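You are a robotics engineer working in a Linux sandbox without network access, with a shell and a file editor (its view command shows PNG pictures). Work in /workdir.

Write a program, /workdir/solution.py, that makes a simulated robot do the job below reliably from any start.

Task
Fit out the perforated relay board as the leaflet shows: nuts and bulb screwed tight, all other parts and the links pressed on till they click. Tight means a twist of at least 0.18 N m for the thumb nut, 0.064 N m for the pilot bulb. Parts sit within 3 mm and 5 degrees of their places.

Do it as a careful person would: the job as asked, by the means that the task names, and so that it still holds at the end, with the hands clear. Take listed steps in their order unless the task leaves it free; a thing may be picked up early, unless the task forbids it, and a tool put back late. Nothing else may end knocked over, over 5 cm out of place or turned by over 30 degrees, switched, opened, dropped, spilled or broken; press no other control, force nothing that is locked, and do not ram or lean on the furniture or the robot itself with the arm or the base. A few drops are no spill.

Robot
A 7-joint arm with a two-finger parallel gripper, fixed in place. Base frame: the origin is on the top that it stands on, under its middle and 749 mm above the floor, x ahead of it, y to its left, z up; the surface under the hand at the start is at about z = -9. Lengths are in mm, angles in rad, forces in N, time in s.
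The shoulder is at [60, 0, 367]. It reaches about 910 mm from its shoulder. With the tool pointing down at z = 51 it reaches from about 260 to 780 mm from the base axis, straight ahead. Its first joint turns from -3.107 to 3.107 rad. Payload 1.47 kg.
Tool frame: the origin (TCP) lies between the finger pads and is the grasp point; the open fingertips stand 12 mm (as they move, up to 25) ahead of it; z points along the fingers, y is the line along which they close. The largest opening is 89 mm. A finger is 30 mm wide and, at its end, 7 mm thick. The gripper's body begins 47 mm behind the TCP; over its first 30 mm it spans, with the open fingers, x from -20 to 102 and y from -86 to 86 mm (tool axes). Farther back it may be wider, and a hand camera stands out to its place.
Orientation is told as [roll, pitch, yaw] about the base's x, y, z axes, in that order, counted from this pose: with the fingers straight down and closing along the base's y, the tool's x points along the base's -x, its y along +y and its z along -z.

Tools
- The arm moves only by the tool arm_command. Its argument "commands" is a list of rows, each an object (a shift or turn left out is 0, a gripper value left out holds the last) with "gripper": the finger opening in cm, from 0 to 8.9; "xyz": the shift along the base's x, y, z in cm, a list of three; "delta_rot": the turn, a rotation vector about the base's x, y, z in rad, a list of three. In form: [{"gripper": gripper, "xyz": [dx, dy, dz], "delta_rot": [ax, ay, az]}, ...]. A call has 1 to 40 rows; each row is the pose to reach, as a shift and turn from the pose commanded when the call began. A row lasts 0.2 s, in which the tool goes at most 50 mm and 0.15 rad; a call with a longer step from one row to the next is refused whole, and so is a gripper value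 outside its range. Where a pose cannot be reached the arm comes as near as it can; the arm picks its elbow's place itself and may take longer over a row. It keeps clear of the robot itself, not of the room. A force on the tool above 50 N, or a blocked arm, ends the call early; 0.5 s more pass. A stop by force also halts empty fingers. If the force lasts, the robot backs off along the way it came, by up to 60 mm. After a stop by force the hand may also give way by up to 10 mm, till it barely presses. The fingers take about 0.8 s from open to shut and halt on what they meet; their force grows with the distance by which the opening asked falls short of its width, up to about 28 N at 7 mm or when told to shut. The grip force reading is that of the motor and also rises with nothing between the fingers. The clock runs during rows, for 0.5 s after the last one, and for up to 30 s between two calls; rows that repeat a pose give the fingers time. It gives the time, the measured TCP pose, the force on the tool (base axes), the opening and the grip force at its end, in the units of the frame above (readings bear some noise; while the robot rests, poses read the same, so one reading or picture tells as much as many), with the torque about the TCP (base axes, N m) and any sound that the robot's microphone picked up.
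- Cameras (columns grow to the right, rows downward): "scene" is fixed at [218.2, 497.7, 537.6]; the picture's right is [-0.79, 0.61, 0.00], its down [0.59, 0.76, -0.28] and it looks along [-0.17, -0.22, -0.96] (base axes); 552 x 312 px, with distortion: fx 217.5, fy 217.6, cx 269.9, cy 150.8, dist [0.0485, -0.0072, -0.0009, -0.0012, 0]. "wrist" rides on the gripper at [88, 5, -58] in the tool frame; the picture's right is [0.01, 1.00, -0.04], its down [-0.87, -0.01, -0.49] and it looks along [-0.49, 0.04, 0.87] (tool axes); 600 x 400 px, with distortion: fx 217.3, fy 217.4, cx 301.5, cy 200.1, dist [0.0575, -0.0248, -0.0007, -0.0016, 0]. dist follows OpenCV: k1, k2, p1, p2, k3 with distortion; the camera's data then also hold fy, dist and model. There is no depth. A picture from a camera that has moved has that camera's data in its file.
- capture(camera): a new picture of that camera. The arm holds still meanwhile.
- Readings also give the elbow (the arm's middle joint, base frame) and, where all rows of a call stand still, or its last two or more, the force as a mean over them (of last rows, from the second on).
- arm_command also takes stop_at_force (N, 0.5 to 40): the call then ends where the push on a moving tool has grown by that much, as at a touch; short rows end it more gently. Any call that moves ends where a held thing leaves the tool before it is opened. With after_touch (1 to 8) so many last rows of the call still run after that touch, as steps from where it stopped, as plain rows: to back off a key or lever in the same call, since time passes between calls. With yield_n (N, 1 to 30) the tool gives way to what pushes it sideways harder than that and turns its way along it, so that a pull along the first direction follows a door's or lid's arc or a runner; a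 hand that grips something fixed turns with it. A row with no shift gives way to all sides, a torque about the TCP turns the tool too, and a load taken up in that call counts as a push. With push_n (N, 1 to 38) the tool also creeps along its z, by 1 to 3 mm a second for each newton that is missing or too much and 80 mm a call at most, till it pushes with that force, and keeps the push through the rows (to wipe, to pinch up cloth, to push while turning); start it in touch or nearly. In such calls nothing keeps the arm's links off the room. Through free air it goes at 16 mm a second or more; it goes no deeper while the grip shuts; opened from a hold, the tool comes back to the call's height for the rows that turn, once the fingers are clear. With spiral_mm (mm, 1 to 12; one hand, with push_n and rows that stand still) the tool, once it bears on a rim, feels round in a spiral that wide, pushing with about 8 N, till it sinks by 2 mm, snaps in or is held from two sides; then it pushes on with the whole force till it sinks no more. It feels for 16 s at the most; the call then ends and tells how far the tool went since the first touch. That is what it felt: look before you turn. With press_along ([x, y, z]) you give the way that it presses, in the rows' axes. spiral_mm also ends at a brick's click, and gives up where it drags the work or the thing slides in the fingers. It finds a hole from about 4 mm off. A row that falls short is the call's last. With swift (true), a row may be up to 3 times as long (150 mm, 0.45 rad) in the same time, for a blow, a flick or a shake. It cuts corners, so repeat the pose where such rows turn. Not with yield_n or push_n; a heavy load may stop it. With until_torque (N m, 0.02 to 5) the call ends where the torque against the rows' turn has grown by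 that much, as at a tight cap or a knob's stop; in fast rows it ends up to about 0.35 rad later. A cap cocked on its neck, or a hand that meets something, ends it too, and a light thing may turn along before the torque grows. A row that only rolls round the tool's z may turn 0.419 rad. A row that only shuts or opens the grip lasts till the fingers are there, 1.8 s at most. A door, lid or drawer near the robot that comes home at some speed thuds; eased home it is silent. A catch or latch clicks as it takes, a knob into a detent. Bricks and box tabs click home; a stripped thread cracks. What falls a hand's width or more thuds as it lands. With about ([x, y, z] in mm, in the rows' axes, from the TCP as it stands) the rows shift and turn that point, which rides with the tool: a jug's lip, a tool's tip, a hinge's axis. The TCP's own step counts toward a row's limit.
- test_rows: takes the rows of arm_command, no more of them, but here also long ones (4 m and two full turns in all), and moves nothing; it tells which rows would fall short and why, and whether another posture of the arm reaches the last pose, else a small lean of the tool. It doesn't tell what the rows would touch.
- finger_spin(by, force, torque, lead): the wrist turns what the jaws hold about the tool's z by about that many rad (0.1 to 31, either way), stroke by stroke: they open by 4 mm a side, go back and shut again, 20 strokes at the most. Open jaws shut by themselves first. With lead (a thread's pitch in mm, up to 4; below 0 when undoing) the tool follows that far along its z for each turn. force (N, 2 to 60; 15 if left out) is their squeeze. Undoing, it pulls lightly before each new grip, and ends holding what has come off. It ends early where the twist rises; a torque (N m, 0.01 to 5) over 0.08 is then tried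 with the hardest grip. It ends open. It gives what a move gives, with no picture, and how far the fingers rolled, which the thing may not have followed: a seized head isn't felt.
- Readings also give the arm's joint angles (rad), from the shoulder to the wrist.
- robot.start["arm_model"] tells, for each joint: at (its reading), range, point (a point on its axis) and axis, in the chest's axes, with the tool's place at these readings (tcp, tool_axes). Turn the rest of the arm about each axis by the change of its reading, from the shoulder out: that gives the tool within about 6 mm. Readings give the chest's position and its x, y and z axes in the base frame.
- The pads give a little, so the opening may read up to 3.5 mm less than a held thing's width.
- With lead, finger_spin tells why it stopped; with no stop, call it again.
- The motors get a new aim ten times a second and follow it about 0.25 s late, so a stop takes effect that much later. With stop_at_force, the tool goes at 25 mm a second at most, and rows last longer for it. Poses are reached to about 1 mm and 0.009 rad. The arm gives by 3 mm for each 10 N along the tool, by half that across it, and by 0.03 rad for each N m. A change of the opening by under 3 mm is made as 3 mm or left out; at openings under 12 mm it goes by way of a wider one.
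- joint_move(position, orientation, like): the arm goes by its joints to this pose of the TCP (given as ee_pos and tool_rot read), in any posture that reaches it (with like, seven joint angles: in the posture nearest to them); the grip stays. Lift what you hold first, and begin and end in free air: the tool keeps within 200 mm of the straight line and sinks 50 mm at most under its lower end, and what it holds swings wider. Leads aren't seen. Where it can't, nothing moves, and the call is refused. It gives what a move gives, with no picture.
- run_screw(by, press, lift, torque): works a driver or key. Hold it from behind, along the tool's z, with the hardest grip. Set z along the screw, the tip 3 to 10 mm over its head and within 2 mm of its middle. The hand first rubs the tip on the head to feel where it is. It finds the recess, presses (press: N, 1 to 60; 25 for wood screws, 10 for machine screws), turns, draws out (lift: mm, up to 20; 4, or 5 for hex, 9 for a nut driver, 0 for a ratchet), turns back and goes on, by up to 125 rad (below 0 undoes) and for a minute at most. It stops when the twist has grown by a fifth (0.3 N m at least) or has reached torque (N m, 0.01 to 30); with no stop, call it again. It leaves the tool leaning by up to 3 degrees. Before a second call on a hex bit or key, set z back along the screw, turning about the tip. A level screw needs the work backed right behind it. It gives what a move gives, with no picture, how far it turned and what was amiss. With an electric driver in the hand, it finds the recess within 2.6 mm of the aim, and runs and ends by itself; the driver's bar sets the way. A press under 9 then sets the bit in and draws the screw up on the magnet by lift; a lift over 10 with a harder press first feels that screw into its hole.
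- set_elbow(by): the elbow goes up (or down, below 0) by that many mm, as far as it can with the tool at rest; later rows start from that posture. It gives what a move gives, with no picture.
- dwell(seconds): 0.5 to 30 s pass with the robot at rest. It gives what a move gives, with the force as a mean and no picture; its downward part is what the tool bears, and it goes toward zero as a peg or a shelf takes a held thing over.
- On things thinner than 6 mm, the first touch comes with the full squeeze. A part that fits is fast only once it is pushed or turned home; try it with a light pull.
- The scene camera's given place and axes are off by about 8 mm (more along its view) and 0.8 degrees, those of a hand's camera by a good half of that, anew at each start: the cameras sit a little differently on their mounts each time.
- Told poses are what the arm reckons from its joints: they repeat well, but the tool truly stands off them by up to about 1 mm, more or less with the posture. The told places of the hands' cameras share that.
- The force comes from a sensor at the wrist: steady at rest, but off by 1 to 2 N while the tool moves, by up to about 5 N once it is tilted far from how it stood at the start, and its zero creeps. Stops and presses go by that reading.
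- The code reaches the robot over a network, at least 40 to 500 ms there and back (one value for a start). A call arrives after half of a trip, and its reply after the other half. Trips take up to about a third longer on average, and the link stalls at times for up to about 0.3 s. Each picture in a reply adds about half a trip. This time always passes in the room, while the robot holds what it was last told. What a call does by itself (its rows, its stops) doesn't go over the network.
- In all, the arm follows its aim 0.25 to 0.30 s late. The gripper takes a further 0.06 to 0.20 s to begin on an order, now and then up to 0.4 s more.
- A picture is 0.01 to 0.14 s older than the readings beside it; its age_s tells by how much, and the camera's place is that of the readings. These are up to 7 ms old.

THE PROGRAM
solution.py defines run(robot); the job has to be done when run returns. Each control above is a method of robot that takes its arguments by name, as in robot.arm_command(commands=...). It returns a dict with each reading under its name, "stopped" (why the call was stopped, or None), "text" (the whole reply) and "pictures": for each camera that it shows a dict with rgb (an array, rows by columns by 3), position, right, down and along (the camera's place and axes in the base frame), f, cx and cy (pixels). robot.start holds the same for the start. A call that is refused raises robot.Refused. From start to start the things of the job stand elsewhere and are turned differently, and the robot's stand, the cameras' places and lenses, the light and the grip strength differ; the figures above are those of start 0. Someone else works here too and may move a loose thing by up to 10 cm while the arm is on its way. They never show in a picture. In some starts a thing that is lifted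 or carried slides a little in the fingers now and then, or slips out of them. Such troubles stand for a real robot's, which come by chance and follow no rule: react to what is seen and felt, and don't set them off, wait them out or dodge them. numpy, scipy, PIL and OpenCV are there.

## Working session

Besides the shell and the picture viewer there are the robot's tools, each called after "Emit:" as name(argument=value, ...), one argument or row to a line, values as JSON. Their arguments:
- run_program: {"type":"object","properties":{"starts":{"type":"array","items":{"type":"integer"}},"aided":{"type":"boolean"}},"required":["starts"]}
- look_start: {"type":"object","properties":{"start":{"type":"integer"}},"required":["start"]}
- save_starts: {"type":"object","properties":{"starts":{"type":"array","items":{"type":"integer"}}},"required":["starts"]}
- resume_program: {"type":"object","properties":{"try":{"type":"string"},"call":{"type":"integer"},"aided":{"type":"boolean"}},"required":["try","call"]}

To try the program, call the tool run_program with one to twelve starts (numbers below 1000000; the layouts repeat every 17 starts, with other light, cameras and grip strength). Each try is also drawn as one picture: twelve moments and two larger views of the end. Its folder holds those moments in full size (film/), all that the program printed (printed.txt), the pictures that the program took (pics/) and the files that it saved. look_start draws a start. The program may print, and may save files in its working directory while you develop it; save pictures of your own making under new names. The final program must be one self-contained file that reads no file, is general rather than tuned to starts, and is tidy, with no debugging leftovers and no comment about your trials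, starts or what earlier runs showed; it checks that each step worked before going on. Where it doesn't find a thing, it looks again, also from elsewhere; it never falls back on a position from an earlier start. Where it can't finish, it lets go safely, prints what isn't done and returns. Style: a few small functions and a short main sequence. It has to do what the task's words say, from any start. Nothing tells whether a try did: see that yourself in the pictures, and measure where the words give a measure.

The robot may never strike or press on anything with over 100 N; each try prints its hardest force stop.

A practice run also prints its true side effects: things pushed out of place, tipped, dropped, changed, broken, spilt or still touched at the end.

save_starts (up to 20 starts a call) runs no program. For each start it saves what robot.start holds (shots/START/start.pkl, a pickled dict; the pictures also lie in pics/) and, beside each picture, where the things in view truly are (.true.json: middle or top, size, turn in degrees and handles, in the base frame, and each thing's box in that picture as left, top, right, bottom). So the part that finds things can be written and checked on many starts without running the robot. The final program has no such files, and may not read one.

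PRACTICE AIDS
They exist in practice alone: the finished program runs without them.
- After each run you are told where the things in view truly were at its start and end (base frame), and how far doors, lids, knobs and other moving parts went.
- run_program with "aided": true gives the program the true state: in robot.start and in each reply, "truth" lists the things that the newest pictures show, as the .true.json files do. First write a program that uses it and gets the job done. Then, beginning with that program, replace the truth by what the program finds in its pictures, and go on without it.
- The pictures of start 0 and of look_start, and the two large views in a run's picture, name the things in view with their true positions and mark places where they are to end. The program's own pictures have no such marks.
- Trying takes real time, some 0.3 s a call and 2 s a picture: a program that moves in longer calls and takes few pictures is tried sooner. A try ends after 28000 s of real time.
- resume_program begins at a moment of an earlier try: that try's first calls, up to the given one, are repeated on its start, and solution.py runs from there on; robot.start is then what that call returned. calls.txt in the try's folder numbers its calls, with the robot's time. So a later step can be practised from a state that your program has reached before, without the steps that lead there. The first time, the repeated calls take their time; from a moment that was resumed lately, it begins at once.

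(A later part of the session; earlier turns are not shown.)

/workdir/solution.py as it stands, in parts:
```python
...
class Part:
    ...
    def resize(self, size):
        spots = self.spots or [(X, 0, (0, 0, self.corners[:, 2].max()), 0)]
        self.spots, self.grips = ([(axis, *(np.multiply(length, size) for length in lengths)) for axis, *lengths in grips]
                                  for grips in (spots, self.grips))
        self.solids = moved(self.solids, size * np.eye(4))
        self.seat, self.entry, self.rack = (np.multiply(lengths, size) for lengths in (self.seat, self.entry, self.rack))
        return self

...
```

View /workdir/runs/032_start2007/film.png

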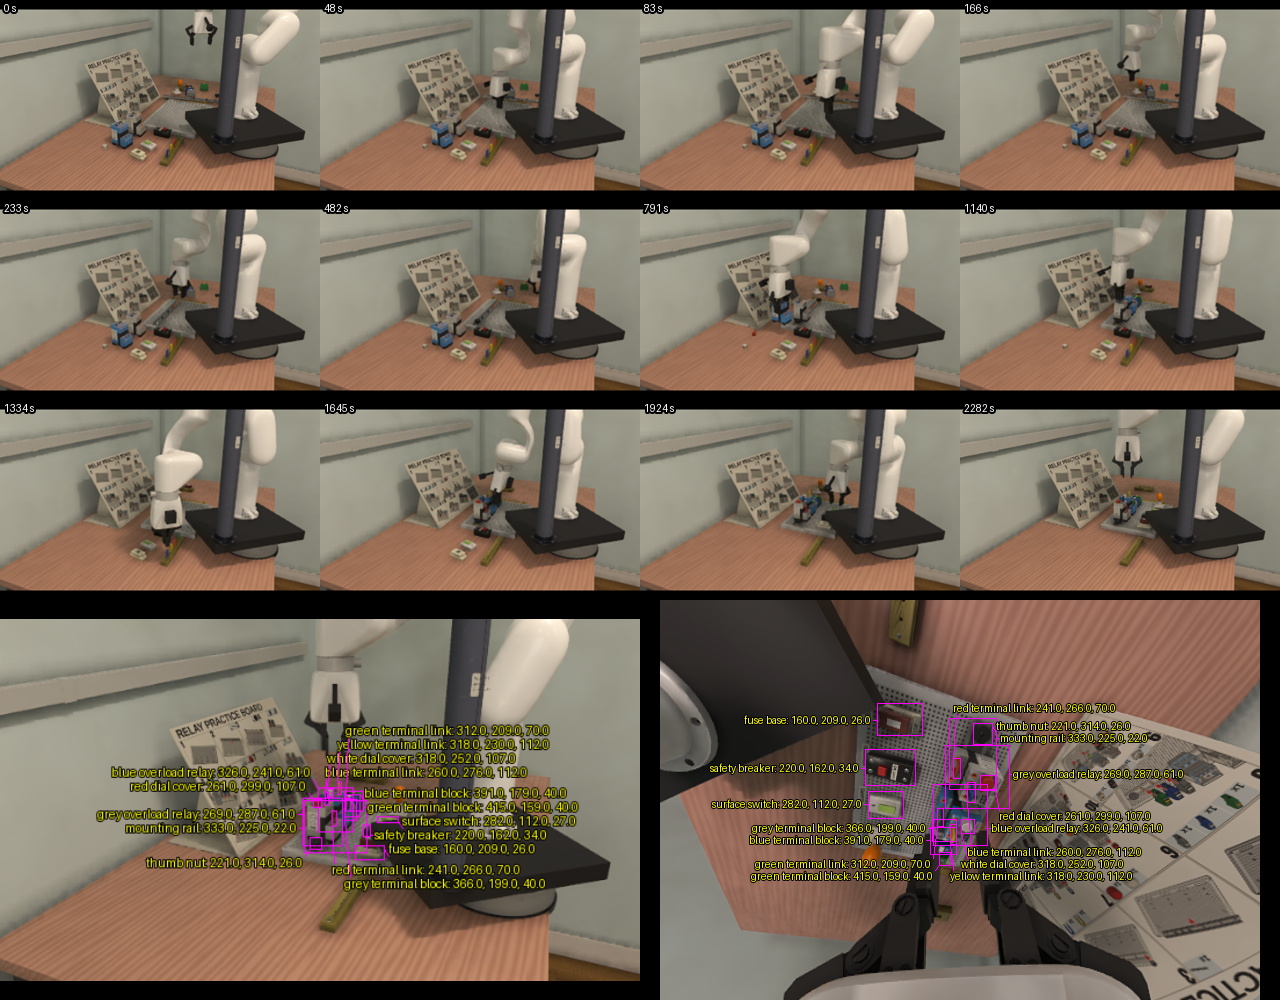

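View /workdir/tmp/a.png

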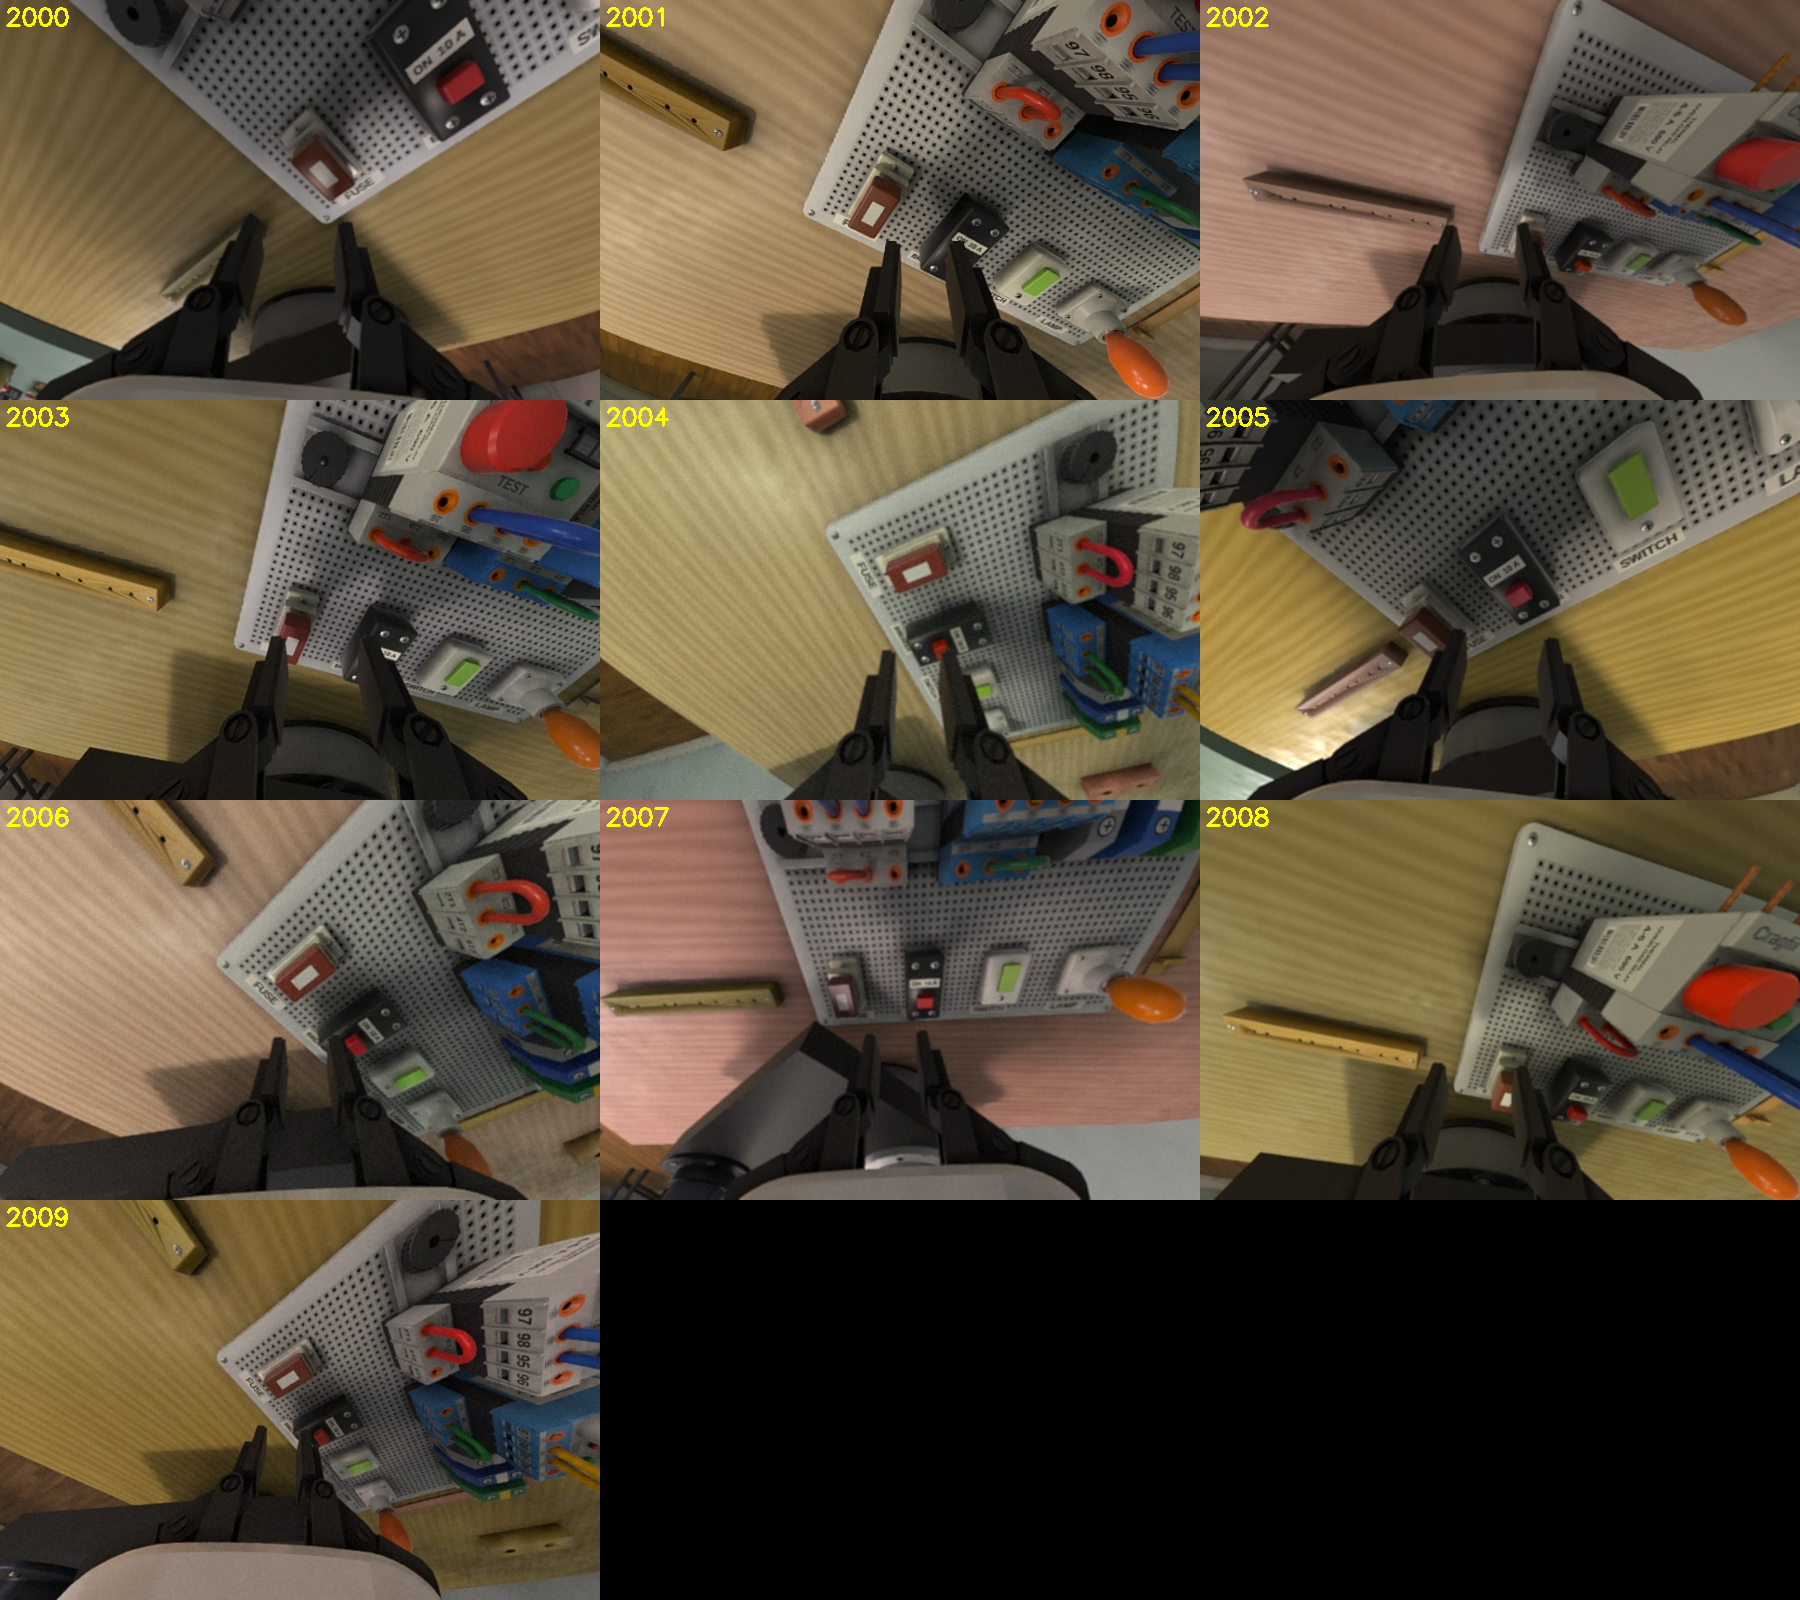

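```bash
cd /workdir; python3 - <<'E'
import cv2,glob,numpy as np,os
rows=[]
for s in (2000,2004,2005):
    fs=sorted(glob.glob('runs/032_start%d/pics/*_wrist.png'%s),key=lambda f:int(os.path.basename(f).split('_')[0]))
    ims=[cv2.resize(cv2.imread(f),(600,400)) for f in (fs[-3],fs[-1],sorted(glob.glob('runs/032_start%d/film/11_*'%s))[0])]
    cv2.putText(ims[0],str(s),(5,25),0,.8,(0,255,255),2); rows.append(np.hstack(ims))
cv2.imwrite('tmp/a.png',np.vstack(rows))
E
grep -n "#" solution.py | grep -v "# ----" | sed 's/.*# //' | tr '\n' '|' | cut -c1-3000; echo; grep -niE "trial|earlier run|start [0-9]|truth|debug|open\(|pickle|sleep" solution.py; grep -n "thread" solution.py | head -5; cmp solution.py runs/032_start2009/solution.py && echo same
```

```text
red, green and blue where the board's grey reads 100|half its length, half its width, its height|the forces that ease a part onto its seat, and that press it home|how many turns about its z look alike|each: the way to close along, the width, the point to hold and how far the fingertips go past it|its place in the host's frame|heights over the seat: where it meets the host's rim, and below which it has gone in|what it is laid out on: half the length and width, the height, and that of its foot|the torque to reach and the lead|to use while it is held|where the fingertips may press on it, told like grips; if none, on the middle of its top|what has to be fitted before it, if that is not its host|whether it may lie otherwise than it was laid out|the poses at which it has been found since it was last in hand|the points at which it has been looked for|it has ten sides|steep faces may get less light|what the hand keeps out of|in the tool's frame|about how far each joint moves the hand for a rad|how far the tool gives way for each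 newton|the widest opening, and how far each finger goes back to let go|how many clicks are yet to be heard; whether something came loose|poses at which something went wrong|the folded forearm must pass the shoulder|each: x, the camera's side, and the ys|how far the table is searched along the board's x and y; the spacing of the links' rack|doubts of a pose|where else to look from, the nearest first|the tool's pose in the part's frame|how far each finger stands off the part before it is taken|whether the part may turn as the fingers shut|leaning fingertips press with their corner|

235:    thread: tuple = None  # the torque to reach and the lead
306:                 thread=(0.27, 0.7), clicks=False, needs=rail) for side, x in (("left", -135), ("right", 135))]
328:                rack=(24, 30, 19, 4), thread=(0.1, 3.0), clicks=False)
1622:    """Turns the part, which stands on its thread, until it is tight; tells whether it got so."""
1623:    arm, (torque, lead), (_, width, point, depth) = bench.arm, part.thread, part.grips[0]
same
```

View /workdir/tmp/a.png

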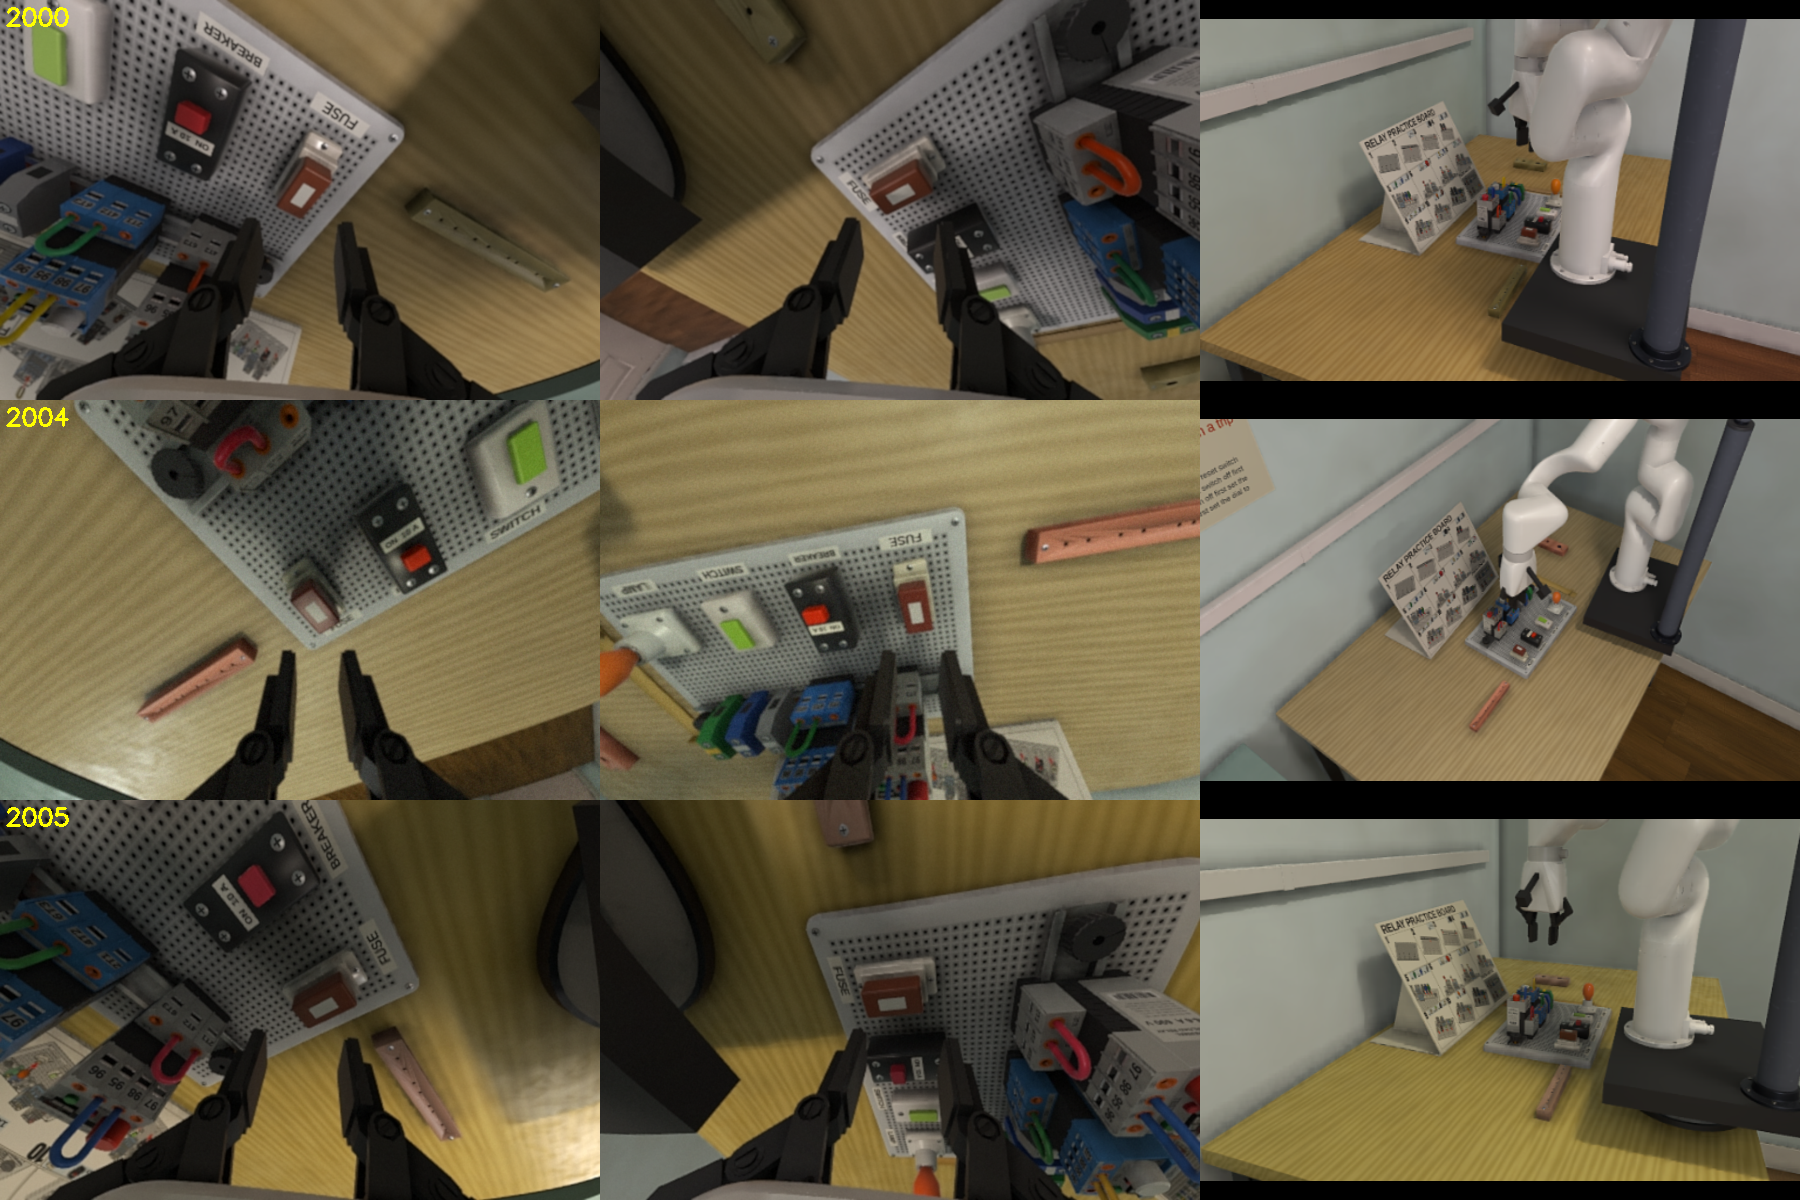

